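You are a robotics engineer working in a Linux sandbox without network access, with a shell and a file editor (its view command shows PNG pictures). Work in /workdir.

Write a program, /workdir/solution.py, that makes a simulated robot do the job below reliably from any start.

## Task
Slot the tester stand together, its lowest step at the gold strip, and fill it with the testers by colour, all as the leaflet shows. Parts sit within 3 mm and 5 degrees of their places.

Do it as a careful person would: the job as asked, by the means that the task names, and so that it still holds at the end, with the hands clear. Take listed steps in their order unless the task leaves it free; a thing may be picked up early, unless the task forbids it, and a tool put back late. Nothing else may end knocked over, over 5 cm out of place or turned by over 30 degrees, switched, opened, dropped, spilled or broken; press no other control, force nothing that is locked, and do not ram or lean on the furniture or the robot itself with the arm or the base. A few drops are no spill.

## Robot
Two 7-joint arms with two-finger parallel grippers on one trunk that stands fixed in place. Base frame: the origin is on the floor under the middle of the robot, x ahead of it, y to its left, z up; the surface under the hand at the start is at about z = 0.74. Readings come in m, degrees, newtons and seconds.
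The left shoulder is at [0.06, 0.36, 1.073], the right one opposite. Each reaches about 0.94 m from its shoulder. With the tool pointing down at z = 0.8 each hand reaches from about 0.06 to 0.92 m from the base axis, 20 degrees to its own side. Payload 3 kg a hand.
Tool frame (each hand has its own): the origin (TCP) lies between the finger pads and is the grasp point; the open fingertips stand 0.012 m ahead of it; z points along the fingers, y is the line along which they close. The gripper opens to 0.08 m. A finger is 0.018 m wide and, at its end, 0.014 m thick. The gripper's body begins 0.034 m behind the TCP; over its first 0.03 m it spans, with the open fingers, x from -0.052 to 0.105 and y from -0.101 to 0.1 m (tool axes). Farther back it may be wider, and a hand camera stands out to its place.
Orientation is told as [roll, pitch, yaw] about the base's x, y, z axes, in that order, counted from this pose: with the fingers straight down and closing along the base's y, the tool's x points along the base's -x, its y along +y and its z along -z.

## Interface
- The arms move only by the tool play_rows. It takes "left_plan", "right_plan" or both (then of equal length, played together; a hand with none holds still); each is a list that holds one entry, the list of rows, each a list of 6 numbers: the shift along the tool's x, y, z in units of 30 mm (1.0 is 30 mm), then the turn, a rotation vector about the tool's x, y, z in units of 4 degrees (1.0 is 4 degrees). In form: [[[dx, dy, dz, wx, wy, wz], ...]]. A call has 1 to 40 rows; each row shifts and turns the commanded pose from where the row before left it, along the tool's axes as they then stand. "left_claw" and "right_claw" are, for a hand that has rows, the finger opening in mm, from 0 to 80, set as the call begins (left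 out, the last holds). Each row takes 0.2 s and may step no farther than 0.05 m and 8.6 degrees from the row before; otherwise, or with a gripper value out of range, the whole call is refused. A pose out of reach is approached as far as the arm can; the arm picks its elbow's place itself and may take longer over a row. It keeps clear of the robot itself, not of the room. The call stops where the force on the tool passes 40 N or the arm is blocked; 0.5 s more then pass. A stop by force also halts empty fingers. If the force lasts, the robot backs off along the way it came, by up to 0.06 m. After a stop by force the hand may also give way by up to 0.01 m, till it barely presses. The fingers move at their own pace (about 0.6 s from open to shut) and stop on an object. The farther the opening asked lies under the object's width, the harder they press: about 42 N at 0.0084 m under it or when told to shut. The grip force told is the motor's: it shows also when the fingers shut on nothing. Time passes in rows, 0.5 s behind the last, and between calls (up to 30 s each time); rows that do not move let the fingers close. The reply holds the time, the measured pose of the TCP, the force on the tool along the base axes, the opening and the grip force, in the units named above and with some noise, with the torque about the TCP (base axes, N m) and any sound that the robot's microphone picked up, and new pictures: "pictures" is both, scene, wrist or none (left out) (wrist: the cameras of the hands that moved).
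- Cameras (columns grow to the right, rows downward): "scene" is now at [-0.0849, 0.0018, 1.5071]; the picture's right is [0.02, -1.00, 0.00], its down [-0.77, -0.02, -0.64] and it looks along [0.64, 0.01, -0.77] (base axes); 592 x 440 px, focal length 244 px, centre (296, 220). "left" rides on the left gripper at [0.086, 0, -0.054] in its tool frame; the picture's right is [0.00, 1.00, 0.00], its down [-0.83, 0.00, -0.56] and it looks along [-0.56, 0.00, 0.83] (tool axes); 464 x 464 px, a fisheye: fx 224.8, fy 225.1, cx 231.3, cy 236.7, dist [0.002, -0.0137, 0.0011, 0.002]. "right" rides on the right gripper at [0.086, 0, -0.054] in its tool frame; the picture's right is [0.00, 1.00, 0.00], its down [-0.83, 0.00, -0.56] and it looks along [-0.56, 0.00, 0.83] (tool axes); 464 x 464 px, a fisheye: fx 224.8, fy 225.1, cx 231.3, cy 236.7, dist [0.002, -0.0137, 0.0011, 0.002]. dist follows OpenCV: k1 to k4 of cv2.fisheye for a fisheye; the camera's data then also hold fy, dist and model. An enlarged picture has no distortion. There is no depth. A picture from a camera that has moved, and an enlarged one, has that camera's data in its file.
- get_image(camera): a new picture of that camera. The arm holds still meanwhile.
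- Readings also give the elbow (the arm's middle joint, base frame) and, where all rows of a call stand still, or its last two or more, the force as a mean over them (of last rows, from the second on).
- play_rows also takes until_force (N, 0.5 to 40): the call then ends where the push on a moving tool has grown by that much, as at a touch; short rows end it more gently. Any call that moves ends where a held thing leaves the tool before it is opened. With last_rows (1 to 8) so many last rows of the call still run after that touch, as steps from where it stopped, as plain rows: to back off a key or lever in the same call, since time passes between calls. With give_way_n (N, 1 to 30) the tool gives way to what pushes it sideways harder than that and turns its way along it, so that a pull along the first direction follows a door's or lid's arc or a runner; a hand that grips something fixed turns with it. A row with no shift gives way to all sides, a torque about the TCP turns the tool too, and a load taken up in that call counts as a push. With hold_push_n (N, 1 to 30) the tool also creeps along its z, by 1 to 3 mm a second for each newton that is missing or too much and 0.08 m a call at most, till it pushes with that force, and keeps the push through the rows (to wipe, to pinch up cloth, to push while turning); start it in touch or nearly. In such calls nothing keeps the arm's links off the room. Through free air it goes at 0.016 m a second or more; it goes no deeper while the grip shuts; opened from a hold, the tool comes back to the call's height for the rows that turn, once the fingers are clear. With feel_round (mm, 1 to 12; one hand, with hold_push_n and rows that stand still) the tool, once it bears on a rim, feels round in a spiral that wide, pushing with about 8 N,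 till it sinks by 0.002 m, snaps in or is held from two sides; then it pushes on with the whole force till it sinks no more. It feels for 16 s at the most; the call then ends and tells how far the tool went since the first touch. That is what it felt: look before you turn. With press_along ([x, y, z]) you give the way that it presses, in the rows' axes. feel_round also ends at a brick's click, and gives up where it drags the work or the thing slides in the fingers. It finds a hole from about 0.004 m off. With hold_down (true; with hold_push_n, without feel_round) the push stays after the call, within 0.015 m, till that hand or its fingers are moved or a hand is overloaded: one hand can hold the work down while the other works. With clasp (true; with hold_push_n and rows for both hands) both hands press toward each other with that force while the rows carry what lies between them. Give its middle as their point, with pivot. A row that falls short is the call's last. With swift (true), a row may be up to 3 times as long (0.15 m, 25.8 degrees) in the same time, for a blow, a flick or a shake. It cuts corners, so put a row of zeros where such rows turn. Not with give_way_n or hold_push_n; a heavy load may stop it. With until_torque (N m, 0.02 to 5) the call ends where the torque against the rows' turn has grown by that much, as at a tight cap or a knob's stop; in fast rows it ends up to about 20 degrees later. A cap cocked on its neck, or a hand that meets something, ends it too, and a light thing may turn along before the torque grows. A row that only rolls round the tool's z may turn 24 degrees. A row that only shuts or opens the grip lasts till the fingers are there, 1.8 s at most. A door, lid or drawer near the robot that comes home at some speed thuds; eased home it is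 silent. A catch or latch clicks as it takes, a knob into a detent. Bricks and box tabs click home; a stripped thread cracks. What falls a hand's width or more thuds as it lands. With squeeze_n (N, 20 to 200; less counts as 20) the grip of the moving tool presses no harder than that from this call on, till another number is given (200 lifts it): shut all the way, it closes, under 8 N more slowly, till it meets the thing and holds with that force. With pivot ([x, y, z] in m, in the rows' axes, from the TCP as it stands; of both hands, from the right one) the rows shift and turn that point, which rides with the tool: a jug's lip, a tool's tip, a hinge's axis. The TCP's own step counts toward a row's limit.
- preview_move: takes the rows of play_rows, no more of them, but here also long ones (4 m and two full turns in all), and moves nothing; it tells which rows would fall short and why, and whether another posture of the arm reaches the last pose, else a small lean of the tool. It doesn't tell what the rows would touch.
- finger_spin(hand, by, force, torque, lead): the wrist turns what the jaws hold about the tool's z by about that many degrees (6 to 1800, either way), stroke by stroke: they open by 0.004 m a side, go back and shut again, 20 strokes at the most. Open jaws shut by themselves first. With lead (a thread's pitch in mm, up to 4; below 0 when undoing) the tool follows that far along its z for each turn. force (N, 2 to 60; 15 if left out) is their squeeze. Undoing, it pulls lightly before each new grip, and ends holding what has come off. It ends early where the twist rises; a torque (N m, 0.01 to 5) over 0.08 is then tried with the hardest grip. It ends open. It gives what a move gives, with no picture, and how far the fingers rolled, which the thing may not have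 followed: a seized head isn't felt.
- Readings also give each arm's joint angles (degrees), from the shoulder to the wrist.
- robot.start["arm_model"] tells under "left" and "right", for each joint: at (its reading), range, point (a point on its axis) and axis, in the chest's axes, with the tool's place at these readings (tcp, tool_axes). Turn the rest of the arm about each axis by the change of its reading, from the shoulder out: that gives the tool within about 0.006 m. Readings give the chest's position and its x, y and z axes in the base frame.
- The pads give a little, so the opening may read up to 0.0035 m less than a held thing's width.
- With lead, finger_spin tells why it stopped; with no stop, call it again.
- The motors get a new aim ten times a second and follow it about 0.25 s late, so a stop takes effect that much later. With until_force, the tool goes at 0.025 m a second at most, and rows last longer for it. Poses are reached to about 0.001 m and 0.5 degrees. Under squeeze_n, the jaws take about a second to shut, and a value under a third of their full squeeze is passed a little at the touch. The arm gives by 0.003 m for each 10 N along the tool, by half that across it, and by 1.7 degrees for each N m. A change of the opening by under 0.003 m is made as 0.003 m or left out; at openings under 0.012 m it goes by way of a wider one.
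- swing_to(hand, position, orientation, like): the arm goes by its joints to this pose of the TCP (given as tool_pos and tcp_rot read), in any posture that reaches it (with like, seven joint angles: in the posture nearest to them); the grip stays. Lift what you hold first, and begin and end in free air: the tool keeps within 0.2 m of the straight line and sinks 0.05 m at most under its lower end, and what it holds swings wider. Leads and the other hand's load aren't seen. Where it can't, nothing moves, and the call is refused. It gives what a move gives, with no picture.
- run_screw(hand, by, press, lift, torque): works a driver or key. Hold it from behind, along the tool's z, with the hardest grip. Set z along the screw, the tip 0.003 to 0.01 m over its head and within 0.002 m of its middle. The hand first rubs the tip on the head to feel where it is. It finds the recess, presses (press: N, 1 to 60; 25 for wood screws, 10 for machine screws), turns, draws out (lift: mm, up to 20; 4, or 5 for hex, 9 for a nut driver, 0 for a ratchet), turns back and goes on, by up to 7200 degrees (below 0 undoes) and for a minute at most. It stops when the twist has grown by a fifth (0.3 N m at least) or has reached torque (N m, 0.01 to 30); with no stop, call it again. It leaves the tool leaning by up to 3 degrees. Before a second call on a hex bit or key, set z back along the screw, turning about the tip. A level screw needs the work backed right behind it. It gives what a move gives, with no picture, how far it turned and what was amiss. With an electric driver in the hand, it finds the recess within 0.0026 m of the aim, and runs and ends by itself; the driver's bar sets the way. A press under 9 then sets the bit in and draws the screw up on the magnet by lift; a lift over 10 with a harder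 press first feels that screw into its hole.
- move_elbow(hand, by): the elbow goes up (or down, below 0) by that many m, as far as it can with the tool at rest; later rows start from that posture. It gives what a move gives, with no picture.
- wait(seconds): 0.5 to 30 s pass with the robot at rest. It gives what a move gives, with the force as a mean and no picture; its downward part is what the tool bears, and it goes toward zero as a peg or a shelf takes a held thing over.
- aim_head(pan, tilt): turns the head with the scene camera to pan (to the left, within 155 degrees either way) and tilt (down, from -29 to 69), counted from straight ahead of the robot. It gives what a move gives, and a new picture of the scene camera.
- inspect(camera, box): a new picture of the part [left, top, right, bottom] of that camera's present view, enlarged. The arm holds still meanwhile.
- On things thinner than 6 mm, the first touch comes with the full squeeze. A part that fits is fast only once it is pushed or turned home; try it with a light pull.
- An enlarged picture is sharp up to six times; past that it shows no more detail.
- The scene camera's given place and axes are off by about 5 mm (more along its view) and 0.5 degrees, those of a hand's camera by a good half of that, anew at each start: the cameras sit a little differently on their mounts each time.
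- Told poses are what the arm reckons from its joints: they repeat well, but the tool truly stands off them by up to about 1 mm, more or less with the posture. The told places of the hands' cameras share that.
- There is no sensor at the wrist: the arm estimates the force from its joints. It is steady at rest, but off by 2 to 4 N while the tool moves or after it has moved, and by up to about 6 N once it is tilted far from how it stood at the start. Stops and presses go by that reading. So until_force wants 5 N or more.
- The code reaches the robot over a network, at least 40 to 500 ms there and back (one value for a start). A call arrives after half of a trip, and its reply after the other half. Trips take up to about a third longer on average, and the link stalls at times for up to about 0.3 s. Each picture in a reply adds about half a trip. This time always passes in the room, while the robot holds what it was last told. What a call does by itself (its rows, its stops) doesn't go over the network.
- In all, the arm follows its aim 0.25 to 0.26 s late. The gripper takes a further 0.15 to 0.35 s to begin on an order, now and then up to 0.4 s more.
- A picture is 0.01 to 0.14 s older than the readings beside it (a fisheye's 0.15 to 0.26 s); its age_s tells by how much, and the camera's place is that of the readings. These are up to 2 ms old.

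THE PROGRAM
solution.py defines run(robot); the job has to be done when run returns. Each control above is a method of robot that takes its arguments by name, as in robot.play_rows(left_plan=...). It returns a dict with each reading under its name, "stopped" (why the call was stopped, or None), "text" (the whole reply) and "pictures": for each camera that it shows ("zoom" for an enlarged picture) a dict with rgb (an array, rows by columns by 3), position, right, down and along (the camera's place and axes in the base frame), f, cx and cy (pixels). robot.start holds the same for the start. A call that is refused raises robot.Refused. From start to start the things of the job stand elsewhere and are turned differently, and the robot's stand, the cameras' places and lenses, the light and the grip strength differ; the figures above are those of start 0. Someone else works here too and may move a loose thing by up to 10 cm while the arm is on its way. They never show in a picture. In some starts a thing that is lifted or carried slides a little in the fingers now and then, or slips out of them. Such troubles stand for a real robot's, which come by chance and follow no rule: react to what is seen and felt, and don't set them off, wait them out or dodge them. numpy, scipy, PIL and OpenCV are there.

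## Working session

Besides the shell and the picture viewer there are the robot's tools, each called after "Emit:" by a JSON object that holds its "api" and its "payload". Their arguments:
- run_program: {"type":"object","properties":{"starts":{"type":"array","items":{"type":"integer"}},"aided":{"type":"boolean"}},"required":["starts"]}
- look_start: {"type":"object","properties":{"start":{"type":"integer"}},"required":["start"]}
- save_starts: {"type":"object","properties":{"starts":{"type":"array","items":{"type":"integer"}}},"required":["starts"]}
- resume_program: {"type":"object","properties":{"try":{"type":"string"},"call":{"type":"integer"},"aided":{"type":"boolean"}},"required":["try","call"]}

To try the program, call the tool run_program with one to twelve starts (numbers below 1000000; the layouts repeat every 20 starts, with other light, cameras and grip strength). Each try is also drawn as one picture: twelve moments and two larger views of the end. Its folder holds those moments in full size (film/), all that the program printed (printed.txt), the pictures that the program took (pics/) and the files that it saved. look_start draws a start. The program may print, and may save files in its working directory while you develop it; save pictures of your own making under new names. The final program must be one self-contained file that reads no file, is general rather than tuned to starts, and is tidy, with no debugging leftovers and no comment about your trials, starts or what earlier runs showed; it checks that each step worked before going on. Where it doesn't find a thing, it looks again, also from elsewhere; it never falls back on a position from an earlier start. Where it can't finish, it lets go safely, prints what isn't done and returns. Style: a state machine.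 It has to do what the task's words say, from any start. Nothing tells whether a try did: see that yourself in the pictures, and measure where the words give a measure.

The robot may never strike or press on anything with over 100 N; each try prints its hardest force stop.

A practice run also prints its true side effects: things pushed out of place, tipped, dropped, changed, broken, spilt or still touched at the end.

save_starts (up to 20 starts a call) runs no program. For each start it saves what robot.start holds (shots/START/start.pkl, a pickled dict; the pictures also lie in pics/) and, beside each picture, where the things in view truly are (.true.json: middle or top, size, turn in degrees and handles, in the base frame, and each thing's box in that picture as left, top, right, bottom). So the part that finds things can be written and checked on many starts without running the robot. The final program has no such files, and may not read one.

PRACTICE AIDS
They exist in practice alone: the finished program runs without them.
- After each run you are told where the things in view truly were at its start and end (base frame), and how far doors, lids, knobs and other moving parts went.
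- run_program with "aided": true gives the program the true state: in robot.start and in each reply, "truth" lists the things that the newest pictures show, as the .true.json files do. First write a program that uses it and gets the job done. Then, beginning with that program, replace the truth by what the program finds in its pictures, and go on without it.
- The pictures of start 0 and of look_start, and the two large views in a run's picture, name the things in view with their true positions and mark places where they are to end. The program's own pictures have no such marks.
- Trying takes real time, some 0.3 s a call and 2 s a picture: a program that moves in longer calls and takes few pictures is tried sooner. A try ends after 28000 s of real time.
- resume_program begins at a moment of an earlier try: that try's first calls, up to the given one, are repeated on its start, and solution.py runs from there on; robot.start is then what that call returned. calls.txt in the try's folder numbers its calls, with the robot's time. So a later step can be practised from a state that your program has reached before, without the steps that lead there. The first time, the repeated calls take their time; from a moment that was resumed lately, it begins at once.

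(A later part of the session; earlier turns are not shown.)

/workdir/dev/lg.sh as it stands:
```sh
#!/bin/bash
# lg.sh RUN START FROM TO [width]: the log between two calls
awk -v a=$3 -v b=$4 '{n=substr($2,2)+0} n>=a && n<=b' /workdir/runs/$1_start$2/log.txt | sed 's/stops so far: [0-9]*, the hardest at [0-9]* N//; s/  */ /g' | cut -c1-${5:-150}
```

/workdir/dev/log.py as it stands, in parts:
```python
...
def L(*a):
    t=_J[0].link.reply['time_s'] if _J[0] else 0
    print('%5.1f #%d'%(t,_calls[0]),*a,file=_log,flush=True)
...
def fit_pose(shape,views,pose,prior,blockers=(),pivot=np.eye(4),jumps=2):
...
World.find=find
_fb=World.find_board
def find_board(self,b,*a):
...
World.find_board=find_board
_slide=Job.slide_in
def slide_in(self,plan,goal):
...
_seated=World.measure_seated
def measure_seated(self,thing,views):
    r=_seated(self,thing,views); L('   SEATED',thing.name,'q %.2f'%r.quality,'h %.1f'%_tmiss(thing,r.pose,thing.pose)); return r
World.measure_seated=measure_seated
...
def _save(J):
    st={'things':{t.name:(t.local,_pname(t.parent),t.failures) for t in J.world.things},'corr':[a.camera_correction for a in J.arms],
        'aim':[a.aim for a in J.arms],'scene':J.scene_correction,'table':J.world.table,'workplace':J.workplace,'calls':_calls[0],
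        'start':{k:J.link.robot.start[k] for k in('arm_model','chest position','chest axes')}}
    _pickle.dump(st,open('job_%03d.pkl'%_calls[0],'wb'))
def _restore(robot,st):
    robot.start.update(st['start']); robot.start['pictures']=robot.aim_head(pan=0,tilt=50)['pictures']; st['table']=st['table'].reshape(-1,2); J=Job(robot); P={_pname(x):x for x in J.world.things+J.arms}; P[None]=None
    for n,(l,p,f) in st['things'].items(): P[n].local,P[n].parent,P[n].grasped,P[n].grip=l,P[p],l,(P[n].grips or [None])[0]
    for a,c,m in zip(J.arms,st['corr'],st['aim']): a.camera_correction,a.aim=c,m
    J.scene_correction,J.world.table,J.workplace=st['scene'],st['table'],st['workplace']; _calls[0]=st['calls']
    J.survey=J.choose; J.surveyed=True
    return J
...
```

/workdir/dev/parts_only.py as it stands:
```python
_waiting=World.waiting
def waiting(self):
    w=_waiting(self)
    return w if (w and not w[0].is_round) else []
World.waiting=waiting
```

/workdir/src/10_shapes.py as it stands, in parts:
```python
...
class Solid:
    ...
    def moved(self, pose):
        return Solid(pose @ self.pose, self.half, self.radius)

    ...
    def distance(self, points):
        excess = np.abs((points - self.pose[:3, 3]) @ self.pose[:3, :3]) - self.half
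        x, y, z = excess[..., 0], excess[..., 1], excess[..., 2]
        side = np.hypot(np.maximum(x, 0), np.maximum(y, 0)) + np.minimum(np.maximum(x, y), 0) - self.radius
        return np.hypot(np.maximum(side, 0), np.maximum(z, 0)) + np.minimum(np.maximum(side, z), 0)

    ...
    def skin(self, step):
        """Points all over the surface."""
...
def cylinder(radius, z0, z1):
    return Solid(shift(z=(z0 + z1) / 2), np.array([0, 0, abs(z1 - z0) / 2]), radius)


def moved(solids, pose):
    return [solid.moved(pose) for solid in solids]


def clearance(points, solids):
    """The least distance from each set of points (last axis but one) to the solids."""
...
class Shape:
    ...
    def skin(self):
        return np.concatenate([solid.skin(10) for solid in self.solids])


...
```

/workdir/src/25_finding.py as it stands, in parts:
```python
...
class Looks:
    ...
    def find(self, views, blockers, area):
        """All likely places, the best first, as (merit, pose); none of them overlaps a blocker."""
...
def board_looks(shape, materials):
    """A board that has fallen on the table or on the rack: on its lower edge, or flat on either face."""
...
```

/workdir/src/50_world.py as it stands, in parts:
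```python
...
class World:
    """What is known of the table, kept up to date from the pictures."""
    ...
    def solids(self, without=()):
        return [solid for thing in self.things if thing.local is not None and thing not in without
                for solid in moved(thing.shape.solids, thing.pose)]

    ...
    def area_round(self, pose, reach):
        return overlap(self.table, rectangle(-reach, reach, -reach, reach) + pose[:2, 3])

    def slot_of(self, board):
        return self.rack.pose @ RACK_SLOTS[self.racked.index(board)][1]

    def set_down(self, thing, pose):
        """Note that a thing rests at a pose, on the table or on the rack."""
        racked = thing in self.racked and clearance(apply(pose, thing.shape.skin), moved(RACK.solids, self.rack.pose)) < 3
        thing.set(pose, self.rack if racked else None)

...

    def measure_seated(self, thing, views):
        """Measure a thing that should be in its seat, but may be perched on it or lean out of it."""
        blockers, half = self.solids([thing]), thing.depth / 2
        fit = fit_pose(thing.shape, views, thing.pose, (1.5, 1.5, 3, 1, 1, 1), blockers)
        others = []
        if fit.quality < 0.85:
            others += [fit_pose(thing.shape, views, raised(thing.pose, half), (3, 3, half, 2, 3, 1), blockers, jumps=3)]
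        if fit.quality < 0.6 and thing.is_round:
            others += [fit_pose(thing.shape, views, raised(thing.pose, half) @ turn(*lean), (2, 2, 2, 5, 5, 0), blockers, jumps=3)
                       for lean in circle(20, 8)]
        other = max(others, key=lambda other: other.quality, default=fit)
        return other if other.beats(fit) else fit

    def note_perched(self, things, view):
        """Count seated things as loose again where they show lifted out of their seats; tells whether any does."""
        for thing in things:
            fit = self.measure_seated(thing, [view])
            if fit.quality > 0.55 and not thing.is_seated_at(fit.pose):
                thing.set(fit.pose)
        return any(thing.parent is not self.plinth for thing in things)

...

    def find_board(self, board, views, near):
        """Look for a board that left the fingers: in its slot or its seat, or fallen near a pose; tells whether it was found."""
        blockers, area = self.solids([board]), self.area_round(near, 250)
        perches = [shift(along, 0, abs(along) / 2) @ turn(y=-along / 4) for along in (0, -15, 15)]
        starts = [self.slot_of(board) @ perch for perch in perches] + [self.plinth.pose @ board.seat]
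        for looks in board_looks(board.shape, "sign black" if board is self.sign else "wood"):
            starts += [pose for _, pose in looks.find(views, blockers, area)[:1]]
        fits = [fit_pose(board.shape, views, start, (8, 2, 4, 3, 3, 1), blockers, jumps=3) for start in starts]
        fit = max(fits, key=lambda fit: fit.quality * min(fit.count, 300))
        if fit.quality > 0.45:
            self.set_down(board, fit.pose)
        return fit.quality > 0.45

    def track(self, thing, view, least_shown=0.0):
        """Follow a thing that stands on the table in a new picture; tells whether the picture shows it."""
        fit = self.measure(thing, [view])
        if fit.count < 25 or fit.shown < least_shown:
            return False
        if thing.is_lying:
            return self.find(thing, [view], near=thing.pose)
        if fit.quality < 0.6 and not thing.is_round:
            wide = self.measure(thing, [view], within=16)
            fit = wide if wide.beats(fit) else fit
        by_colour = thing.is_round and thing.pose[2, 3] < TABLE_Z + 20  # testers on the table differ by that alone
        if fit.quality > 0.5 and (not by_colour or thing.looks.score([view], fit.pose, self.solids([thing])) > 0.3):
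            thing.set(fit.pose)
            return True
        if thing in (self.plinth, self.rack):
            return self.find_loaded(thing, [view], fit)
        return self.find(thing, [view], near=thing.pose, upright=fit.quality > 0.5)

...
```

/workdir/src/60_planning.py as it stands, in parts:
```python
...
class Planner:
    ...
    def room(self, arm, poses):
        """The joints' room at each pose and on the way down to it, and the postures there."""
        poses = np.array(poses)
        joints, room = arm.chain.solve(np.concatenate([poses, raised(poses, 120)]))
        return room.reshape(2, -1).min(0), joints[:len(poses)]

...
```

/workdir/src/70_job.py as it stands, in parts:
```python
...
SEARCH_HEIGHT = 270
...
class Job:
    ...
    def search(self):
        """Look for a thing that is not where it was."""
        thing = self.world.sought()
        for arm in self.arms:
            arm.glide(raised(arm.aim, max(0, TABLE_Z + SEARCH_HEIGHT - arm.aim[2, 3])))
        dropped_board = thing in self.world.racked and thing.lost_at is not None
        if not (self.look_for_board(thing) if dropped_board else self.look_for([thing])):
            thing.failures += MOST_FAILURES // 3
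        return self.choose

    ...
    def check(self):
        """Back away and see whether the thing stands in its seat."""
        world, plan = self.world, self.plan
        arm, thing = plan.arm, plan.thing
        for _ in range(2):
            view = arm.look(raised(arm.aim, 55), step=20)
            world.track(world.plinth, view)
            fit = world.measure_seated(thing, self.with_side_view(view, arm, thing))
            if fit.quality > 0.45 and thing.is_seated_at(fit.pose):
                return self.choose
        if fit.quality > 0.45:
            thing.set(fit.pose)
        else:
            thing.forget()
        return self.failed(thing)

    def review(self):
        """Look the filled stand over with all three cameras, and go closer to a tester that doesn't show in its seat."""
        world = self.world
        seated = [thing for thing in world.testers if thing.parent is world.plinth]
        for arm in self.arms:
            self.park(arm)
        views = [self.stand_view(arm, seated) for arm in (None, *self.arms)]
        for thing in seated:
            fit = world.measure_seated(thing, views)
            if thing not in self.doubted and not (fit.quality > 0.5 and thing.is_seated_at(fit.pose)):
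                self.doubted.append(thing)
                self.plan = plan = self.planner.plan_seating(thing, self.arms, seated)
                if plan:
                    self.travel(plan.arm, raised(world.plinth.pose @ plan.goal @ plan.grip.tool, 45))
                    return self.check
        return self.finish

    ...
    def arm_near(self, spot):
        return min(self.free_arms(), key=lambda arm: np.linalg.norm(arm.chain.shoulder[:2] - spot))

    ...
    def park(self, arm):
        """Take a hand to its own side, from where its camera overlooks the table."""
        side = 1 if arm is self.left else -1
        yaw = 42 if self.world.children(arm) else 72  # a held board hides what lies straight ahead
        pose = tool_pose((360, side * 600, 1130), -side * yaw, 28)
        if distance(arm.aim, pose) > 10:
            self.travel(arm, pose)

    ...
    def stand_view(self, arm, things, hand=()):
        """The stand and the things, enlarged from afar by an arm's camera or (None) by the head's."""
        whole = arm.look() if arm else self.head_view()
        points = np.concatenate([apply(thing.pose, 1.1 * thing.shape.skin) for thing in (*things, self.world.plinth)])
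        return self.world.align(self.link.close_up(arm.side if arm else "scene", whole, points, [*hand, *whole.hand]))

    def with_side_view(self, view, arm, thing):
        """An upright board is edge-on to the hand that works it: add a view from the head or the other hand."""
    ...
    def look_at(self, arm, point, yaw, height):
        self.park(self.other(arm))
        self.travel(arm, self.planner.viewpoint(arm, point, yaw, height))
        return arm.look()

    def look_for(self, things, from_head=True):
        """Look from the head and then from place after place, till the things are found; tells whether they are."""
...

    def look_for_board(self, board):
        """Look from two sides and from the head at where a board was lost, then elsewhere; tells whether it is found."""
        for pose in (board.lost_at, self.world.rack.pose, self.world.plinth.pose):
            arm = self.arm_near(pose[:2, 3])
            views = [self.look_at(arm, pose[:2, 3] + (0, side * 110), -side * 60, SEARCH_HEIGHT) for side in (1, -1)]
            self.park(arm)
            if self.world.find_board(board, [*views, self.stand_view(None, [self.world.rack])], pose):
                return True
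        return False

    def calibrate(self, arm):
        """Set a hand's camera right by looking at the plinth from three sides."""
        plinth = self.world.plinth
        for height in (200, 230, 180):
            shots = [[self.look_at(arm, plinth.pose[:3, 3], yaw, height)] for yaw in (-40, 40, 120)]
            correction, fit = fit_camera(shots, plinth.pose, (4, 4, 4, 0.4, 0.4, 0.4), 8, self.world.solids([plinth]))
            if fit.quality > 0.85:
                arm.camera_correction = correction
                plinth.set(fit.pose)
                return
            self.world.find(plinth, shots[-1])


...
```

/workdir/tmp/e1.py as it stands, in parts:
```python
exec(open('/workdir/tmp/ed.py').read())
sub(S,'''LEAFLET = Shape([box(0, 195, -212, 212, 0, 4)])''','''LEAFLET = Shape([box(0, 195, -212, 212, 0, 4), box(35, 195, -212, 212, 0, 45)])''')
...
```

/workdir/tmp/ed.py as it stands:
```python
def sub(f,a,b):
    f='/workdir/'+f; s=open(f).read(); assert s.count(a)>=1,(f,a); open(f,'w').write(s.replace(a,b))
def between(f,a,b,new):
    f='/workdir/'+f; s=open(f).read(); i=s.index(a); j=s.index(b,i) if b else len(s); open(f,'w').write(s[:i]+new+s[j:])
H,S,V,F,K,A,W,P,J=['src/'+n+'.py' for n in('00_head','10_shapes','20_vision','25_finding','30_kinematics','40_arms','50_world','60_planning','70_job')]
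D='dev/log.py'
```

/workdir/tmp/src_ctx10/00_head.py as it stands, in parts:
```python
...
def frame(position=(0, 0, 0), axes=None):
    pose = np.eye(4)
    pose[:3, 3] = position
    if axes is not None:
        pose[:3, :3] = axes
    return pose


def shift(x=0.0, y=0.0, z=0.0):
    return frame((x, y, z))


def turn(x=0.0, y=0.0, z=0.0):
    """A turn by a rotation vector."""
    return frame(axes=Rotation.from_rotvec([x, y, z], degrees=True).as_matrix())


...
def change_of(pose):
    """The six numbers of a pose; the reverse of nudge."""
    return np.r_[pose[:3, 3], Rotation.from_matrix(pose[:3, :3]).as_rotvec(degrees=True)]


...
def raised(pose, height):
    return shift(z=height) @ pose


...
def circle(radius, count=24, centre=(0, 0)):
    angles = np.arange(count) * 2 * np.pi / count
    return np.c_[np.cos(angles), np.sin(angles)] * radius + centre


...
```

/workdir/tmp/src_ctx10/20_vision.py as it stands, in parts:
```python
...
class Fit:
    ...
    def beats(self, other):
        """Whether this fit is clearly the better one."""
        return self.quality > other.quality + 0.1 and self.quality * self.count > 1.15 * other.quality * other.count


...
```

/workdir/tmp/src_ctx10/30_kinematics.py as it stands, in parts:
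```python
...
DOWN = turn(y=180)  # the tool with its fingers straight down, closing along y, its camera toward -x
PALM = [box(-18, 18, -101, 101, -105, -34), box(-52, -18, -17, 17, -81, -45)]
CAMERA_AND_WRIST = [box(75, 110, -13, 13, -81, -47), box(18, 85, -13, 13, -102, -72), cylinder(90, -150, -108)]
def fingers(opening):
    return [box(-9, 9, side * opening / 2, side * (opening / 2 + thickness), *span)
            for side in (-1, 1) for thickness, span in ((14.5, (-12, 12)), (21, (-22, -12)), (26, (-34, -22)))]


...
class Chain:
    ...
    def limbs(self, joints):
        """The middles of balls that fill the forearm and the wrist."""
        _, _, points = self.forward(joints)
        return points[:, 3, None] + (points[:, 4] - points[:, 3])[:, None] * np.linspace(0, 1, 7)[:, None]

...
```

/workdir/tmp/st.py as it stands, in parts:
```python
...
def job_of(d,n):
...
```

```bash
cd /workdir; sed -n '/^class View/,$p' src/20_vision.py
```

```text
class View:
    """A picture, with the pose of its camera and the solids of the hand that carries it."""

    def __init__(self, picture, correction=np.eye(4), hand=()):
        self.rgb = np.asarray(picture["rgb"], np.float32) / 255
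        axes = np.array([picture["right"], picture["down"], picture["along"]], float).T
        self.told = frame(np.array(picture["position"]) * 1000, Rotation.from_matrix(axes).as_matrix())
        self.pose = self.told @ correction
        self.focal = np.array([picture["f"], picture.get("fy", picture["f"])], float)
        self.centre = np.array([picture["cx"], picture["cy"]], float)
        self.distortion = picture["dist"] if picture.get("model") == "fisheye" else None
        self.size = np.array(self.rgb.shape[1::-1])
        self.hand = list(hand)

    @property
    def eye(self):
        return self.pose[:3, 3]

    def project(self, points):
        """Pixels of points that are given in the camera's axes."""
        if self.distortion is None:
            return self.centre + self.focal * points[..., :2] / np.maximum(points[..., 2:], 1e-3)
        radius = np.maximum(np.hypot(points[..., 0], points[..., 1]), 1e-9)
        angle = np.minimum(np.arctan2(radius, points[..., 2]), 1.5)
        bent = angle * (1 + sum(k * angle ** (2 * i + 2) for i, k in enumerate(self.distortion)))
        return self.centre + self.focal * points[..., :2] * (bent / radius)[..., None]

    def pixels(self, points):
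        return self.project(apply(inverse(self.pose), points))

    def contains(self, pixels, margin=3):
        inside = ((pixels > margin) & (pixels < self.size - 1 - margin)).all(-1)
        if self.distortion is not None:
            inside &= np.linalg.norm(pixels - self.centre, axis=-1) < self.size[0] / 2 + 14 - margin
        return inside

    def shows(self, points, blockers):
        """Which of the points are in sight."""
        seen = sample(self.free, self.pixels(points)[None])[0] > 0.99
        for solid in blockers:
            seen &= ~solid.hides(self.eye, points + unit(self.eye - points), grow=-0.2)
        return seen

    def share(self, materials):
        return sum(self.materials[name] for name in materials) * self.free

    @cached_property
    def free(self):
        """1 where the picture shows the room, 0 where it shows the hand or nothing."""
        mask = self.contains(grid(*map(np.arange, self.size)), 0).reshape(self.size).T.astype(np.uint8).copy()
        for solid in self.hand:
            points = solid.skin(8)
            for piece in np.array_split(points[np.argsort(self.pixels(points)[:, 0])], 1 + len(points) // 150):
                cv2.fillConvexPoly(mask, cv2.convexHull(self.pixels(piece).round().astype(np.int32)), 0)
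        return cv2.erode(mask, np.ones((7, 7), np.uint8)).astype(np.float32)

    @cached_property
    def gradient(self):
        """The change of each colour along x and y, as a share of the brightness round about."""
        smooth, level = (cv2.GaussianBlur(self.rgb, (0, 0), blur) for blur in (0.8, 6))
        return [cv2.Sobel(smooth, cv2.CV_32F, dx, 1 - dx, scale=1 / 8) / (level + 0.12) for dx in (1, 0)]

    @cached_property
    def balanced(self):
        """The picture scaled so that the table has its own blue."""
        pixels = self.pixels(grid(np.arange(300, 800, 8), np.arange(-550, 550, 8), [TABLE_Z]))[None]
        seen = sample(self.rgb, pixels)[sample(self.free, pixels) > 0.99]
        blueness = (seen[:, 2] - seen[:, 0]) / (seen.sum(1) + 0.1)
        if len(seen) < 30:
            return self.rgb
        table = seen[blueness > np.percentile(blueness, 90) - 0.045]
        return cv2.GaussianBlur(self.rgb, (0, 0), 0.6) * TABLE_RGB / np.median(table, 0)

    @cached_property
    def materials(self):
        """For each material, how likely each pixel shows it."""
        hue, saturation, brightness = cv2.split(cv2.cvtColor(self.balanced.astype(np.float32), cv2.COLOR_RGB2HSV))
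        hue, brightness = np.radians(hue), np.log(brightness + 0.04)
        likely = {}
        for name, (h, s, v) in COLOURS.items():
            off_hue = 2 * saturation * s * (1 - np.cos(hue - np.float32(np.radians(h)))) / 0.055 ** 2
            off_rest = ((saturation - s) / (0.05 + 0.1 * s)) ** 2 + ((brightness - np.float32(np.log(v + 0.04))) / 0.24) ** 2
            likely[name] = (1 + (off_hue + off_rest) / 8) ** -5
        total = sum(likely.values()) + 0.002
        return {name: (value / total).astype(np.float32) for name, value in likely.items()}


# ---------------------------------------------------------------------------------------------------
# Measuring things, by their edges
# ---------------------------------------------------------------------------------------------------

@dataclass
class Fit:
    pose: np.ndarray
    quality: float  # the share of the expected edges that the pictures show
    count: int      # how many edge samples were expected
    shown: float = 1.0  # their share of those that would show if nothing hid them

    def beats(self, other):
        """Whether this fit is clearly the better one."""
        return self.quality > other.quality + 0.1 and self.quality * self.count > 1.15 * other.quality * other.count


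def edge_profiles(view, pixels, normals, reach):
    """The strength (0 to 1) of edges found across each expected edge, and their exact offsets."""
    offsets = np.arange(-reach - 1, reach + 2)
    line = pixels[:, None] + offsets[:, None] * normals[:, None]
    tangents = normals[:, ::-1] * (1, -1)
    gx, gy = (sum(sample(part, line + along * tangents[:, None]) for along in (-1.5, 0, 1.5)) / 3 for part in view.gradient)
    across, along = (np.linalg.norm(gx * way[:, :1, None] + gy * way[:, 1:, None], axis=-1) for way in (normals, tangents))
    before, here, after = across[:, :-2], across[:, 1:-1], across[:, 2:]
    clean = np.maximum(here - 1.5 * along[:, 1:-1], 0) ** 2
    strength = clean / (clean + 0.025 ** 2) * (here > before) * (here >= after) * view.contains(line[:, 1:-1])
    return strength, offsets[1:-1] + 0.5 * (after - before) / np.maximum(2 * here - before - after, 1e-9)


def gather_edges(shape, views, placing, guess, spread, blockers):
    """For the shape's edges in sight: how they move with each unknown, and the edges found near them."""
    found = []
    for view in views:
        to_camera = placing(guess, view)
        points, tangents = shape.edges(inverse(to_camera)[:3, 3])
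        pixels = view.project(apply(to_camera, points))
        ways = view.project(apply(to_camera, points + 0.1 * tangents)) - pixels
        lengths = np.linalg.norm(ways, axis=1)
        seen = view.contains(pixels) & (lengths * np.linalg.norm(apply(to_camera, points), axis=1) > 0.02 * view.focal[0])
        in_room = apply(view.pose @ to_camera, points)
        for solid in list(blockers) + view.hand:
            seen &= ~solid.hides(view.eye, in_room + 1.0 * unit(view.eye - in_room), grow=-0.2)
        if seen.any():
            points, pixels, normals = points[seen], pixels[seen], unit(ways[seen, ::-1] * (1, -1))
            slopes = [((view.project(apply(placing(guess + 0.01 * step, view), points)) - pixels) * normals).sum(1) * 100
                      for step in np.eye(len(guess))]
            found.append((view, pixels, normals, np.array(slopes).T))
    if not found:
        return None
    slopes = np.concatenate([item[3] for item in found])
    reach = int(np.clip(2.2 * np.percentile(np.linalg.norm(slopes * spread, axis=1), 85), 5, 60))
    profiles = [edge_profiles(view, pixels, normals, reach) for view, pixels, normals, _ in found]
    return slopes, np.concatenate([p[0] for p in profiles]), np.concatenate([p[1] for p in profiles])


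def best_jump(slopes, strength, spread, guess, prior):
    """The change of the unknowns that lays most expected edges on found ones, by narrowing random trials."""
    random = np.random.default_rng(0)
    chosen = random.permutation(len(slopes))[:450]
    slopes, strength, reach = slopes[chosen], strength[chosen].astype(np.float32), strength.shape[1] // 2
    width = max(1.0, 0.2 * np.median(np.linalg.norm(slopes * spread, axis=1)))
    seeds, scatter = np.zeros((1, len(spread))), spread
    for _ in range(5):
        trials = seeds[random.integers(len(seeds), size=2500)] + random.normal(size=(2500, len(spread))) * scatter
        trials = np.concatenate([seeds, trials])
        padded = np.pad(strength, ((0, 0), (int(3 * width) + 2,) * 2))
        near = np.max([np.roll(padded, k, 1) * np.exp(-0.5 * (k / width) ** 2)
                       for k in range(-int(2.5 * width), int(2.5 * width) + 1)], 0)
        columns = np.clip((trials @ slopes.T + reach + int(3 * width) + 2.5).astype(int), 0, near.shape[1] - 1)
        scores = near[np.arange(len(slopes)), columns].mean(1) - 0.002 * (((guess + trials) / prior) ** 2).sum(1)
        seeds = trials[np.argsort(-scores)[:25]]
        scatter, width = scatter * 0.45, max(0.9, width * 0.7)
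    return seeds[0]


def fit_edges(shape, views, placing, prior, blockers=(), jumps=2):
    """Fit unknowns, expected near 0 within prior, where placing(unknowns, view) puts the shape in a camera."""
    prior = np.maximum(np.array(prior, float), 1e-4)
    guess = np.zeros(len(prior))
    for share in [1, 0.4, 0.4][:jumps] + [0, 0]:
        edges = gather_edges(shape, views, placing, guess, prior * share, blockers)
        if edges is None or len(edges[0]) < 12:
            return guess, 0.0, 0
        slopes, strength, offsets = edges
        change = best_jump(slopes, strength, prior * share, guess, prior) if share else np.zeros(len(prior))
        for width in (1.5, 1.0, 0.8, 0.7, 0.7):
            misses = offsets - (slopes @ change)[:, None]
            match = strength * np.exp(-0.5 * (misses / width) ** 2)
            weights, misses = match.max(1), misses[np.arange(len(match)), match.argmax(1)]
            weighted = slopes.T * weights * min(1, 400 / len(weights))  # samples along an edge err alike
            change += np.linalg.solve(weighted @ slopes + np.diag(prior ** -2.0),
                                      weighted @ misses - (guess + change) / prior ** 2)
        guess, matched = guess + change, (np.abs(misses) < 1.0) & (weights > 0.15)
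    telling = slopes[:, :2] ** 2 + 1e-9  # a shape that is off along one way still matches the edges that run that way
    return guess, float(min(matched.mean(), 0.2 + (matched @ telling / telling.sum(0)).min())), len(matched)


def fit_pose(shape, views, pose, prior, blockers=(), pivot=np.eye(4), jumps=2):
    """Measure a thing expected at pose; prior tells how far it may be off along and about the pivot's axes."""
    def placed(change):
        return pose @ pivot @ nudge(change) @ inverse(pivot)

    change, quality, count = fit_edges(shape, views, lambda change, view: inverse(view.pose) @ placed(change),
                                       prior, blockers, jumps)
    unhidden = max(len(shape.edges(apply(inverse(placed(change)), view.eye))[0]) for view in views)
    return Fit(placed(change), quality, count, count / max(unhidden, 1))


def fit_camera(shots, plinth, camera_prior, play, blockers):
    """Correct a camera by its shots of the plinth, each a list of views from one place; the plinth may be off by play.

    Sets the views right, and gives the camera's correction and the plinth's fit.
    """
    def placing(change, view):
        return inverse(view.told @ nudge(change[:6])) @ plinth @ nudge(change[6:])

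    def misses(change):
        return np.r_[np.ravel([apply(placing(change, shot[0]), corners) - there for shot, there in zip(shots, seen)]),
                     change / prior]

    prior = np.array([*camera_prior, play, play, 0.5, 1e-3, 1e-3, play / 4])
    corners, views = slab(-135, 135, -112, 112, 0, 200), sum(shots, [])
    seen = [apply(inverse(shot[0].pose) @ fit_pose(PLINTH, shot, plinth, (10, 10, 5, 0.4, 0.4, 1.5), blockers, jumps=3).pose,
                  corners) for shot in shots]
    rough = least_squares(misses, np.zeros(12), x_scale=prior).x
    fine, quality, count = fit_edges(PLINTH, views, lambda change, view: placing(rough + change, view), prior, blockers, jumps=0)
    change = rough + fine
    for view in views:
        view.pose = view.told @ nudge(change[:6])
    return nudge(change[:6]), Fit(plinth @ nudge(change[6:] * (1, 1, 0, 0, 0, 1)), quality, count)
```

```bash
cd /workdir; cat > tmp/e.py <<'EOF'
exec(open('/workdir/tmp/ed.py').read())
between(W,'    def measure_seated(self','    def note_perched','''    def measure_seated(self, thing, views, seat):
        """Measure a thing that should be in its seat, but may be perched on it or lean out of it."""
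        blockers, half = self.solids([thing]), thing.depth / 2
        fit = fit_pose(thing.shape, views, seat, (1.5, 1.5, 3, 1, 1, 1), blockers)
        others = []
        if fit.quality < 0.85:
            others += [fit_pose(thing.shape, views, raised(seat, half), (3, 3, half, 2, 3, 1), blockers, jumps=3)]
        if fit.quality < 0.6 and thing.is_round:
            others += [fit_pose(thing.shape, views, raised(seat, half) @ turn(*lean), (2, 2, 2, 5, 5, 0), blockers, jumps=3)
                       for lean in circle(20, 8)]
        other = max(others, key=lambda other: other.quality, default=fit)
        return other if other.beats(fit) else fit

''')
sub(W,'self.measure_seated(thing, [view])','self.measure_seated(thing, [view], thing.pose)')
sub(J,'world.measure_seated(thing, self.with_side_view(view, arm, thing))','world.measure_seated(thing, self.with_side_view(view, arm, thing), thing.pose)')
sub(J,'world.measure_seated(thing, views)','world.measure_seated(thing, views, thing.pose)')
between(W,'    def find_board(self','    def track(self','''    def landings(self, thing):
        """Where to look for a thing that left the fingers, before the bare table is searched."""
        if thing.grip is None:
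            return []
        if thing in self.racked:
            return [thing.lost_at, self.rack.pose, self.plinth.pose]
        seat = self.plinth.pose @ thing.seat
        return [seat] if distance(thing.lost_at, seat) < 150 else []

    def find_dropped(self, thing, views, near):
        """Look for a thing at its seat, and for a board also at its slot and near a pose; tells whether it was found."""
        fits = [self.measure_seated(thing, views, self.plinth.pose @ thing.seat)]
        if thing in self.racked:
            blockers, area = self.solids([thing]), self.area_round(near, 250)
            starts = [self.slot_of(thing) @ shift(along, 0, abs(along) / 2) @ turn(y=-along / 4) for along in (0, -15, 15)]
            for looks in board_looks(thing.shape, "sign black" if thing is self.sign else "wood"):
                starts += [pose for _, pose in looks.find(views, blockers, area)[:1]]
            fits += [fit_pose(thing.shape, views, start, (8, 2, 4, 3, 3, 1), blockers, jumps=3) for start in starts]
        fit = max(fits, key=lambda fit: fit.quality * min(fit.count, 300))
        if fit.quality > 0.45:
            self.set_down(thing, fit.pose)
        return fit.quality > 0.45

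''')
sub(J,'''        dropped_board = thing in self.world.racked and thing.lost_at is not None
        if not (self.look_for_board(thing) if dropped_board else self.look_for([thing])):
''','''        if not (self.look_for_dropped(thing) or self.look_for([thing])):
''')
between(J,'    def look_for_board(self','    def calibrate','''    def look_for_dropped(self, thing):
        """Look from two sides and from the head at where a thing may have landed; tells whether it is found."""
        for pose in self.world.landings(thing):
            arm = self.arm_near(pose[:2, 3])
            views = [self.look_at(arm, pose[:2, 3] + (0, side * 110), -side * 60, SEARCH_HEIGHT) for side in (1, -1)]
            self.park(arm)
            if self.world.find_dropped(thing, [*views, self.stand_view(None, [self.world.rack])], pose):
                return True
        return False

''')
between(D,'_fb=World.find_board','_slide=Job','''_fb=World.find_dropped
def find_dropped(self,b,*a):
    r=_fb(self,b,*a); L('   DROPPED',b.name,r,change_of(b.pose) if r else ''); return r
World.find_dropped=find_dropped
''')
sub(D,'''def measure_seated(self,thing,views):
    r=_seated(self,thing,views); L('   SEATED',thing.name,'q %.2f'%r.quality,'h %.1f'%_tmiss(thing,r.pose,thing.pose)); return r''','''def measure_seated(self,thing,views,seat):
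    r=_seated(self,thing,views,seat); L('   SEATED',thing.name,'q %.2f'%r.quality,'h %.1f'%_tmiss(thing,r.pose,seat)); return r''')
EOF
python3 tmp/e.py; cat dev/resume.sh; dev/lg.sh 033 301 19 48 170 | grep -v " fit " | head -70
```

```text
#!/bin/bash
# usage: resume.sh runs/NNN_startS CALL [extra dev files]  -> builds a solution.py that goes on from that 'choose'
cd /workdir; python3 -c "import sys;print('RESUME=%r'%open('$1/job_%03d.pkl'%$2,'rb').read())" > tmp/resume_state.py; shift; shift; dev/build.sh dev/log.py tmp/resume_state.py "$@"
 46.0 #19 play_ r 2 [681.2 110.8 935.6] [ 0. 10.2 155.5] F [-1.3 -2.3 0.1] gap 80.1 
 46.0 #19 LOOK right 19
 46.0 #19 camera [-2.1 0.2 -2.9 -0.3 0.1 -0.3] [721.2 113. 766. -91.5] q 0.98
 46.0 #19 camera [ 1.6 4.7 -8.1 0.3 0.2 -0.4] [721.2 113. 766. -91.5] q 0.98
 46.0 #19 find rack True [ 728.6 -202.4 760. 16.3] 
 46.0 #19 find leaflet True [880.4 424.6 740. 1.6] 
 46.0 #19 find pot shelf True [691.6 416.7 740. 1.1] 
 46.0 #19 find middle shelf True [680.9 490.9 740. 0.4] 
 46.0 #19 find top shelf True [688.6 312.4 740. 2.1] 
 46.0 #19 find pink spray True [609.3 581.4 740. 0. ] 
 46.0 #19 find purple spray True [ 442. -210.6 740. 0. ] 
 46.0 #19 find teal spray True [493.1 390.5 740. 0. ] 
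 46.0 #19 find black spray True [492.3 287.8 740. 0. ] 
 46.0 #19 find brown dropper True [774.7 582.5 740. 0. ] 
 46.0 #19 find red dropper True [ 499.8 -139.1 740. 0. ] 
 46.0 #19 find orange dropper True [471.9 -28.7 740. 0. ] 
 46.0 #19 find blue dropper True [420.1 359.2 740. 0. ] 
 46.0 #19 find white pot True [527.6 36.1 740. 0. ] 
 46.0 #19 find yellow pot True [430. 260.9 740. 0. ] 
 46.0 #19 find green pot True [ 462.2 -336.4 740. 0. ] 
 46.0 #19 STATE look_for 
 46.0 #19 workplace [661.2 93. 766. -91.5]
 46.0 #19 STATE choose
 46.0 #19 STATE set_aside white pot
 46.0 #19 STATE take white pot left turn 285 grip [0] seating False
 62.6 #20 swing r 0 [ 662.5 -401.8 1075.9] [ 2.4 -8.1 111.7] F [ 0.1 -1.3 0.1] gap 80.1 
 64.8 #21 swing r 0 [ 359.7 -600.3 1130.3] [ 0.1 -27.8 71.7] F [-0.1 -1.4 1.8] gap 80.1 
 68.0 #22 swing l 0 [527.4 35.6 859.7] [ -0.1 -19.8 -75.2] F [ 1. -1.4 -0.4] gap 80.1 
 69.7 #23 play_ l 3 {'left_claw': 52.5} [527.6 35.9 859.7] [ -0.1 -19.8 -75.2] F [ 1.7 -1.2 -0.1] gap 51.9 
 69.7 #23 LOOK left 23
 71.5 #24 play_ l 4 [526.4 34.4 807.3] [ -0.1 -19.9 -75.2] F [ 0.5 -1.6 -0.3] gap 51.9 
 73.7 #25 play_ l 1 {'until_force': 10} [526.9 34.6 771. ] [ -0.1 -19.9 -75.2] F [ 0.8 -0.9 2. ] gap 51.9 
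 75.2 #26 play_ l 1 {'left_claw': 0.0} [526.9 34.6 771. ] [ -0.1 -19.9 -75.1] F [ 1. -0.9 2.1] gap 0.0 
 76.6 #27 play_ l 1 {'left_claw': 52.5} [526.9 34.6 771. ] [ -0.1 -19.9 -75.1] F [ 1.1 -1. 2. ] gap 52.2 
 77.7 #28 play_ l 2 [526.5 34.6 860.1] [ 0.1 -20. -75.1] F [ 1.6 -2. 0.1] gap 52.2 
 77.7 #28 STATE failed white pot
 77.7 #28 STATE choose
 77.7 #28 STATE set_aside white pot
 77.7 #28 STATE take white pot right turn 90 grip [0] seating False
 85.5 #29 swing l 0 [ 359.5 600.4 1130.2] [ 0.2 -28.1 -72.1] F [ 2.2 -1.2 0.7] gap 52.2 
 87.8 #30 swing r 0 [ 588.4 -354.2 1010.1] [ 1.5 -22.6 81. ] F [-1. -1. 0.6] gap 80.1 
 90.1 #31 swing r 0 [526.4 35. 859.8] [ -0.1 -20.2 89.9] F [ 0.4 -2.2 0.9] gap 80.1 
 91.9 #32 play_ r 3 {'right_claw': 52.5} [526.5 34.7 859.9] [ -0.1 -20.2 89.9] F [ 0.3 -2.4 1.2] gap 51.9 
 91.9 #32 LOOK right 32
 91.9 #32 find white pot True [522.4 129.6 740. -0. ] near
 91.9 #32 STATE failed white pot
 91.9 #32 STATE choose
 91.9 #32 STATE set_aside white pot
 91.9 #32 STATE take white pot left turn 240 grip [0] seating False
 99.3 #33 swing r 0 [ 587.3 -357.1 1008.4] [ 1.7 -21.5 81.2] F [0.1 0.1 0.2] gap 51.9 
101.8 #34 swing r 0 [ 360. -600. 1129.9] [ 0. -27.9 71.9] F [ 0.1 -0.7 0. ] gap 51.9 
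104.7 #35 swing l 0 [522.3 129.4 859.7] [ 0.1 -19.9 -120. ] F [ 2. -0.1 1.4] gap 52.2 
106.1 #36 play_ l 3 {'left_claw': 52.5} [522.3 129.8 859.9] [ 0.1 -19.9 -120. ] F [ 2.1 -0.2 1.3] gap 52.2 
106.1 #36 LOOK left 36
108.2 #37 play_ l 4 [522.5 126.8 807.2] [ 0.2 -20. -120. ] F [ 1.6 -1.7 1.6] gap 52.2 
110.3 #38 play_ l 1 {'until_force': 10} [521.9 127. 771. ] [ 0.2 -20. -120. ] F [ 1.2 -0.4 0.5] gap 52.2 
111.6 #39 play_ l 1 {'left_claw': 0.0} [521.7 127.1 770.9] [ 0.1 -20. -119.9] F [ 1.5 -0.4 0.6] gap 39.3 
112.9 #40 play_ l 3 [521.4 127.1 795.9] [ 0.1 -20. -120. ] F [ 2.5 -0.9 1. ] gap 39.3 
112.9 #40 STATE lay_down
113.9 #41 play_ l 1 [521.6 127.3 824.7] [ 0.1 -19.9 -119.9] F [0.5 0.2 0.4] gap 39.3 
115.7 #42 swing l 0 [444.5 124.8 819.2] [ -0.1 -19.9 180. ] F [ 2. 0.5 -1. ] gap 39.3 
116.8 #43 play_ l 2 [444.6 124.7 819.1] [ 0. -19.9 -179.9] F [ 1.9 0.7 -1.2] gap 39.3 
116.8 #43 LOOK left 43
118.3 #44 play_ l 3 [443.2 124. 783.5] [ 0. -20. -180.] F [ 2. -0.3 -2.4] gap 39.3 
119.9 #45 play_ l 1 {'until_force': 9} [443.5 124.2 770.9] [ 0. -19.9 -179.9] F [ 2.7 1.1 -0.8] gap 39.3 STOP the force on the tool changed by as much as was asked 
121.2 #46 play_ l 1 {'left_claw': 47.5} [443.4 124.1 770.9] [ 0. -19.9 -179.9] F [ 2.4 0.8 -0.6] gap 47.1 
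122.6 #47 play_ l 3 [443.4 124.3 825.8] [ 0. -19.9 -179.9] F [ 0.9 1.7 -0.1] gap 47.1 
122.6 #47 STATE choose
122.6 #47 STATE draw_plinth
126.1 #48 swing l 0 [707.5 219.6 886.9] [ 0.1 34.9 -91.5] F [ 0. 3.5 -1.3] gap 47.1 
```

```bash
cd /workdir; cat > tmp/e.py <<'EOF'
exec(open('/workdir/tmp/ed.py').read())
sub(D,"'start':{k:","'lost':{t.name:(t.lost_at,next((i for i,g in enumerate(t.grips) if g is t.grip),None)) for t in J.world.things},\n        'start':{k:")
sub(D,"    for a,c,m in zip(J.arms,st['corr'],st['aim']): a.camera_correction,a.aim=c,m\n","    for n,(l,g) in st.get('lost',{}).items(): P[n].lost_at,P[n].grip=l,None if g is None else P[n].grips[g]\n    for a,c,m in zip(J.arms,st['corr'],st['aim']): a.camera_correction,a.aim=c,m\n")
EOF
python3 tmp/e.py; grep -n "25[01]\.[0-9]" runs/033_start158/calls.txt; cat > tmp/x.py <<'EOF'

def dev_setup(J):
    t=J.world.shelves[2]; t.lost_at=shift(659,52,933)
EOF
dev/resume.sh runs/033_start158 152 tmp/x.py dev/parts_only.py
```

```text
152:152 250.7 s wait
153:153 251.7 s play_rows
2130 solution.py
```

Emit:
{"api": "resume_program", "payload": {"try": "033_start158", "call": 152}}

```text
start 158: the program ran to its end; ended at 333 s after 56 calls; force stops 0; side effects: none; picture: runs/034_start158/film.png
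truly, at the start (base frame, m): stand plinth middle [0.611, 0.053, 0.753], turned -91.0 degrees; stepped cheek middle [0.599, -0.161, 0.82], turned 5.0 degrees; stepped cheek middle [0.603, -0.211, 0.82], turned 5.0 degrees; cross brace middle [0.607, -0.261, 0.766], turned 5.0 degrees; header sign middle [0.611, -0.31, 0.801], turned 5.0 degrees; tester pot middle [0.379, -0.019, 0.76], turned -38.0 degrees; tester pot middle [0.425, 0.202, 0.76], turned -33.0 degrees; tester pot middle [0.393, -0.205, 0.76], turned -125.0 degrees; pot shelf middle [0.603, 0.349, 0.746], turned 2.0 degrees; tester dropper middle [0.359, 0.268, 0.784], turned 36.0 degrees; tester dropper middle [0.458, -0.38, 0.784], turned 132.0 degrees; tester dropper middle [0.425, 0.341, 0.784], turned 88.0 degrees; tester dropper middle [0.374, -0.113, 0.784], turned 41.0 degrees; bottle shelf middle [0.613, 0.259, 0.746], turned 0.0 degrees; tester spray middle [0.441, 0.28, 0.784], turned 103.0 degrees; tester spray middle [0.37, 0.127, 0.784], turned 140.0 degrees
truly, at the end (base frame, m): stand plinth middle [0.611, 0.053, 0.753], turned -91.0 degrees; stepped cheek middle [0.617, 0.161, 0.826], turned -1.0 degrees; stepped cheek middle [0.615, -0.055, 0.826], turned -1.0 degrees; cross brace middle [0.621, 0.053, 0.797], turned -91.0 degrees; header sign middle [0.703, 0.052, 0.92], turned 89.0 degrees; tester pot middle [0.379, -0.019, 0.76], turned -38.0 degrees; tester pot middle [0.425, 0.202, 0.76], turned -33.0 degrees; tester pot middle [0.393, -0.205, 0.76], turned -125.0 degrees; pot shelf middle [0.544, 0.054, 0.792], turned 89.0 degrees; tester dropper middle [0.359, 0.268, 0.784], turned 36.0 degrees; tester dropper middle [0.458, -0.38, 0.784], turned 132.0 degrees; tester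 dropper middle [0.425, 0.341, 0.784], turned 88.0 degrees; tester dropper middle [0.374, -0.113, 0.784], turned 41.0 degrees; bottle shelf middle [0.659, 0.052, 0.856], turned 89.0 degrees; tester spray middle [0.441, 0.28, 0.784], turned 103.0 degrees; tester spray middle [0.37, 0.127, 0.784], turned 140.0 degrees
Not done: pink spray, purple spray, teal spray, black spray, brown dropper, red dropper, orange dropper, blue dropper, white pot, yellow pot, green pot
```

```bash
cd /workdir; grep -vE " fit |play_|swing" runs/034_start158/log.txt | cut -c1-170
```

```text
250.7 #152 STATE choose
250.7 #152 STATE search
257.5 #156    LOOK left 156
261.9 #158    LOOK left 158
267.3 #162    SIDE scene 162 f 997
267.3 #162    SEATED top shelf q 0.96 h 0.4
267.3 #162    DROPPED top shelf True [658.5  52.6 850.1   0.2  -0.1 -90.6]
267.3 #162 STATE choose
267.3 #162 STATE take top shelf left turn 0 grip [0] seating True
273.9 #164    LOOK left 164
279.5 #168 STATE put top shelf left turn 0 grip [0] seating True
282.4 #171    LOOK left 171
286.5 #174    LOOK left 174
290.5 #177    LOOK left 177
290.5 #177    SLIDE top shelf l True end-home [ 0.3 -0.3  0.3] miss 0.6 fails 0
292.5 #178 STATE check
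294.1 #179    LOOK left 179
294.1 #179    SEATED top shelf q 0.96 h 1.0
294.1 #179 STATE choose
294.1 #179 STATE put header sign right turn 0 grip [0] seating True
305.0 #183    LOOK right 183
306.4 #185    SIDE scene 185 f 1014
311.0 #188    LOOK right 188
312.4 #190    SIDE scene 190 f 1080
317.8 #193    LOOK right 193
318.9 #195    SIDE scene 195 f 1226
318.9 #195    SLIDE header sign r True end-home [0.1 0.4 0.1] miss -0.2 fails 0
321.1 #196 STATE check
322.7 #197    LOOK right 197
324.1 #199    SIDE scene 199 f 1226
324.1 #199    SEATED header sign q 0.87 h 0.2
324.1 #199 STATE choose
324.1 #199 STATE review
329.6 #203    SIDE scene 203 f 1882
331.1 #204    LOOK left 204
331.1 #205    SIDE left 205 f 1046
332.6 #206    LOOK right 206
332.6 #207    SIDE right 207 f 1203
332.6 #207 STATE finish
332.6 #207 STATE report
```

```bash
cd /workdir; cat src/30_kinematics.py
```

```text
# ---------------------------------------------------------------------------------------------------
# The hand and the arm as geometry
# ---------------------------------------------------------------------------------------------------

DOWN = turn(y=180)  # the tool with its fingers straight down, closing along y, its camera toward -x
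PALM = [box(-18, 18, -101, 101, -105, -34), box(-52, -18, -17, 17, -81, -45)]
CAMERA_AND_WRIST = [box(75, 110, -13, 13, -81, -47), box(18, 85, -13, 13, -102, -72), cylinder(90, -150, -108)]


def fingers(opening):
    return [box(-9, 9, side * opening / 2, side * (opening / 2 + thickness), *span)
            for side in (-1, 1) for thickness, span in ((14.5, (-12, 12)), (21, (-22, -12)), (26, (-34, -22)))]


@cache
def hand_skin(opening):
    return np.concatenate([solid.skin(7) for solid in fingers(opening)] + [solid.skin(12) for solid in PALM + CAMERA_AND_WRIST])


def tool_pose(position, yaw=0.0, lean=0.0):
    """The tool pointing down, turned by yaw, with the hand leaning toward its camera's side."""
    return shift(*position) @ turn(z=yaw) @ turn(y=-lean) @ DOWN


class Chain:
    """An arm's joints; works on many postures at once."""
    LIMB_RADIUS = 68

    def __init__(self, model, chest):
        self.rest = np.array(model["at"], float)
        self.axes = unit(model["axis"]) @ chest[:3, :3].T
        self.points = apply(chest, np.array(model["point"]) * 1000)
        self.low, self.high = np.array(model["range"], float).T
        axes = Rotation.from_matrix(np.array(model["tool_axes"]).T).as_matrix()
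        self.tool = chest @ frame(np.array(model["tcp"]) * 1000, axes)
        self.shoulder = self.points[0]
        self.upper_arm = cylinder(165, -90, 340).moved(frame(self.shoulder))  # the room that the robot keeps free round it

    def forward(self, joints):
        """The tool's poses, and each joint's axis and point."""
        pose = np.tile(np.eye(4), (len(joints), 1, 1))
        axes, points = [], []
        for axis, point, angle in zip(self.axes, self.points, np.radians(joints - self.rest).T):
            axes.append(pose[:, :3, :3] @ axis)
            points.append(pose[:, :3, :3] @ point + pose[:, :3, 3])
            step = np.tile(np.eye(4), (len(joints), 1, 1))
            step[:, :3, :3] = Rotation.from_rotvec(angle[:, None] * axis).as_matrix()
            step[:, :3, 3] = point - step[:, :3, :3] @ point
            pose = pose @ step
        return pose @ self.tool, np.stack(axes, 1), np.stack(points, 1)

    def limbs(self, joints):
        """The middles of balls that fill the forearm and the wrist."""
        _, _, points = self.forward(joints)
        return points[:, 3, None] + (points[:, 4] - points[:, 3])[:, None] * np.linspace(0, 1, 7)[:, None]

    def first_guess(self, poses):
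        """Elbow-up postures that face the poses, with the last joint turned to suit them."""
        offset = poses[:, :3, 3] - 200 * poses[:, :3, 2] - self.shoulder
        joints = np.tile([0.0, 25, 0, 95, 0, 60, 0], (len(poses), 1))
        joints[:, 0] = np.degrees(np.arctan2(offset[:, 1], offset[:, 0])) * np.sign(self.axes[0, 2])
        tools, axes, _ = self.forward(joints)
        across = np.cross(tools[:, :3, 1], poses[:, :3, 1])
        roll = np.degrees(np.arctan2((across * axes[:, 6]).sum(1), (tools[:, :3, 1] * poses[:, :3, 1]).sum(1)))
        middle = (self.low[6] + self.high[6]) / 2
        joints[:, 6] = (roll - middle + 180) % 360 - 180 + middle
        return joints

    def solve(self, poses, guess=None):
        """Postures for the poses, upright or near the guess, and the room left to the joints' ends (below 0 if out of reach)."""
        poses = np.asarray(poses)
        joints = self.first_guess(poses) if guess is None else np.array(np.broadcast_to(guess, (len(poses), 7)))
        low = np.maximum(self.low, [-180, -180, -180, 30, -180, -180, -360])
        upright = np.array([0, 0, 0.25, 0, 0.05, 0, 0]) * (guess is None)
        for step in range(30):
            tools, axes, points = self.forward(joints)
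            twist = Rotation.from_matrix(poses[:, :3, :3] @ tools[:, :3, :3].transpose(0, 2, 1)).as_rotvec()
            error = np.c_[(poses[:, :3, 3] - tools[:, :3, 3]) / 300, twist]
            jacobian = np.concatenate([np.cross(axes, tools[:, None, :3, 3] - points) / 300, axes], 2)
            solver = jacobian @ np.linalg.inv(jacobian.transpose(0, 2, 1) @ jacobian + 0.002 * np.eye(6))
            crowding = np.maximum(low + 25 - joints, 0) - np.maximum(joints + 25 - self.high, 0)
            wish = np.radians(0.8 * crowding - upright * joints)[..., None] * (step < 24)
            change = wish + solver @ (error[..., None] - jacobian.transpose(0, 2, 1) @ wish)
            joints += np.clip(np.degrees(change[..., 0]), -20, 20)
        room = np.minimum(joints - low, self.high - joints).min(1)
        return joints, np.where(np.abs(error).max(1) < 0.003, room, -99.0)
```

```bash
cd /workdir; cat > tmp/t.py <<'EOF'
exec(open('/workdir/tmp/st.py').read())
J,P=job_of('033_start158',152); W=J.world
for side in (1,-1):
  tool=shift(-70,side*10,20)@turn(x=-90*side)@DOWN
  for giver in J.arms:
    taker=J.other(giver)
    for yaw in (0,30,-30,60,-60,90,-90,120,-120):
        m=shift(470,0,980)@turn(z=(90 if giver is J.right else -90)+yaw)
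        g=m@tool; t=m@turn(z=180)@W.brace.grips[0].tool
        rg,jg=J.planner.room(giver,[g,g@shift(z=-100)]); rt,jt=J.planner.room(taker,[t,raised(t,40)])
        if rg.min()<0 or rt.min()<0: continue
        def sol(a,p,j): return moved(fingers(30)+PALM+CAMERA_AND_WRIST,p)+[cylinder(68,-40,40).moved(frame(c)) for c in a.chain.limbs(j[None])[0]]
        A=sol(giver,g,jg[0]); B=sol(taker,t,jt[0])
        gap=clearance(np.concatenate([s.skin(15) for s in A]),B)
        print(side,giver.side,yaw,'tool z',g[:3,2],'room',rg,rt,'gap %.0f'%gap,jg[0],'low %.0f'%min(s.skin(15)[:,2].min() for s in A))
EOF
python3 tmp/t.py
```

```text
1 left 30 tool z [-0.9 -0.5 -0. ] room [54.2 46.5] [48.8 51.8] gap 27 [ 11.4  31.8   4.6 105.5  53.  117.1 -55.4] low 899
1 left 60 tool z [-0.5 -0.9 -0. ] room [40.3 47.8] [54.1 57.1] gap 27 [ 13.5  14.8   1.9 133.3  77.2  97.3 -58.8] low 899
1 left 90 tool z [ 0. -1. -0.] room [22.  15.9] [58.6 61.5] gap 27 [ 27.2   1.4  -2.  152.  112.9  79.  -65.6] low 899
1 right -30 tool z [ 0.9 -0.5 -0. ] room [34.4 39. ] [48.8 51.8] gap 27 [ 64.4  11.    1.5 139.  -85.   93.2  60.1] low 899
1 right -60 tool z [ 0.5 -0.9 -0. ] room [59.8 52.4] [54.1 57.1] gap 27 [ 71.4  27.4  -4.  113.  -58.2 111.9  56. ] low 899
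-1 left 0 tool z [ 1.  0. -0.] room [3.7 6.4] [44. 47.] gap 27 [133.   79.4 -64.7 153.2  60.7 -29.3 -46.4] low 896
-1 left 30 tool z [ 0.9  0.5 -0. ] room [25.1 24.3] [48.8 51.8] gap 27 [ 65.8  11.    0.2 138.9 -84.9  93.   60.1] low 899
-1 left 60 tool z [ 0.5  0.9 -0. ] room [59.2 52.3] [54.1 57.1] gap 27 [ 72.1  27.4  -4.8 113.  -58.  111.7  55.9] low 899
-1 right -30 tool z [-0.9  0.5 -0. ] room [54.1 46.5] [48.8 51.8] gap 27 [ 11.1  31.9   4.9 105.4  52.9 117.  -55.4] low 899
-1 right -60 tool z [-0.5  0.9 -0. ] room [40.3 47.9] [54.1 57.1] gap 27 [ 15.   14.8   0.3 133.2  77.4  97.7 -58.9] low 899
-1 right -90 tool z [ 0.  1. -0.] room [22.  13.3] [58.6 61.5] gap 27 [ 27.2   1.4  -2.  152.  112.8  79.1 -65.7] low 899
```

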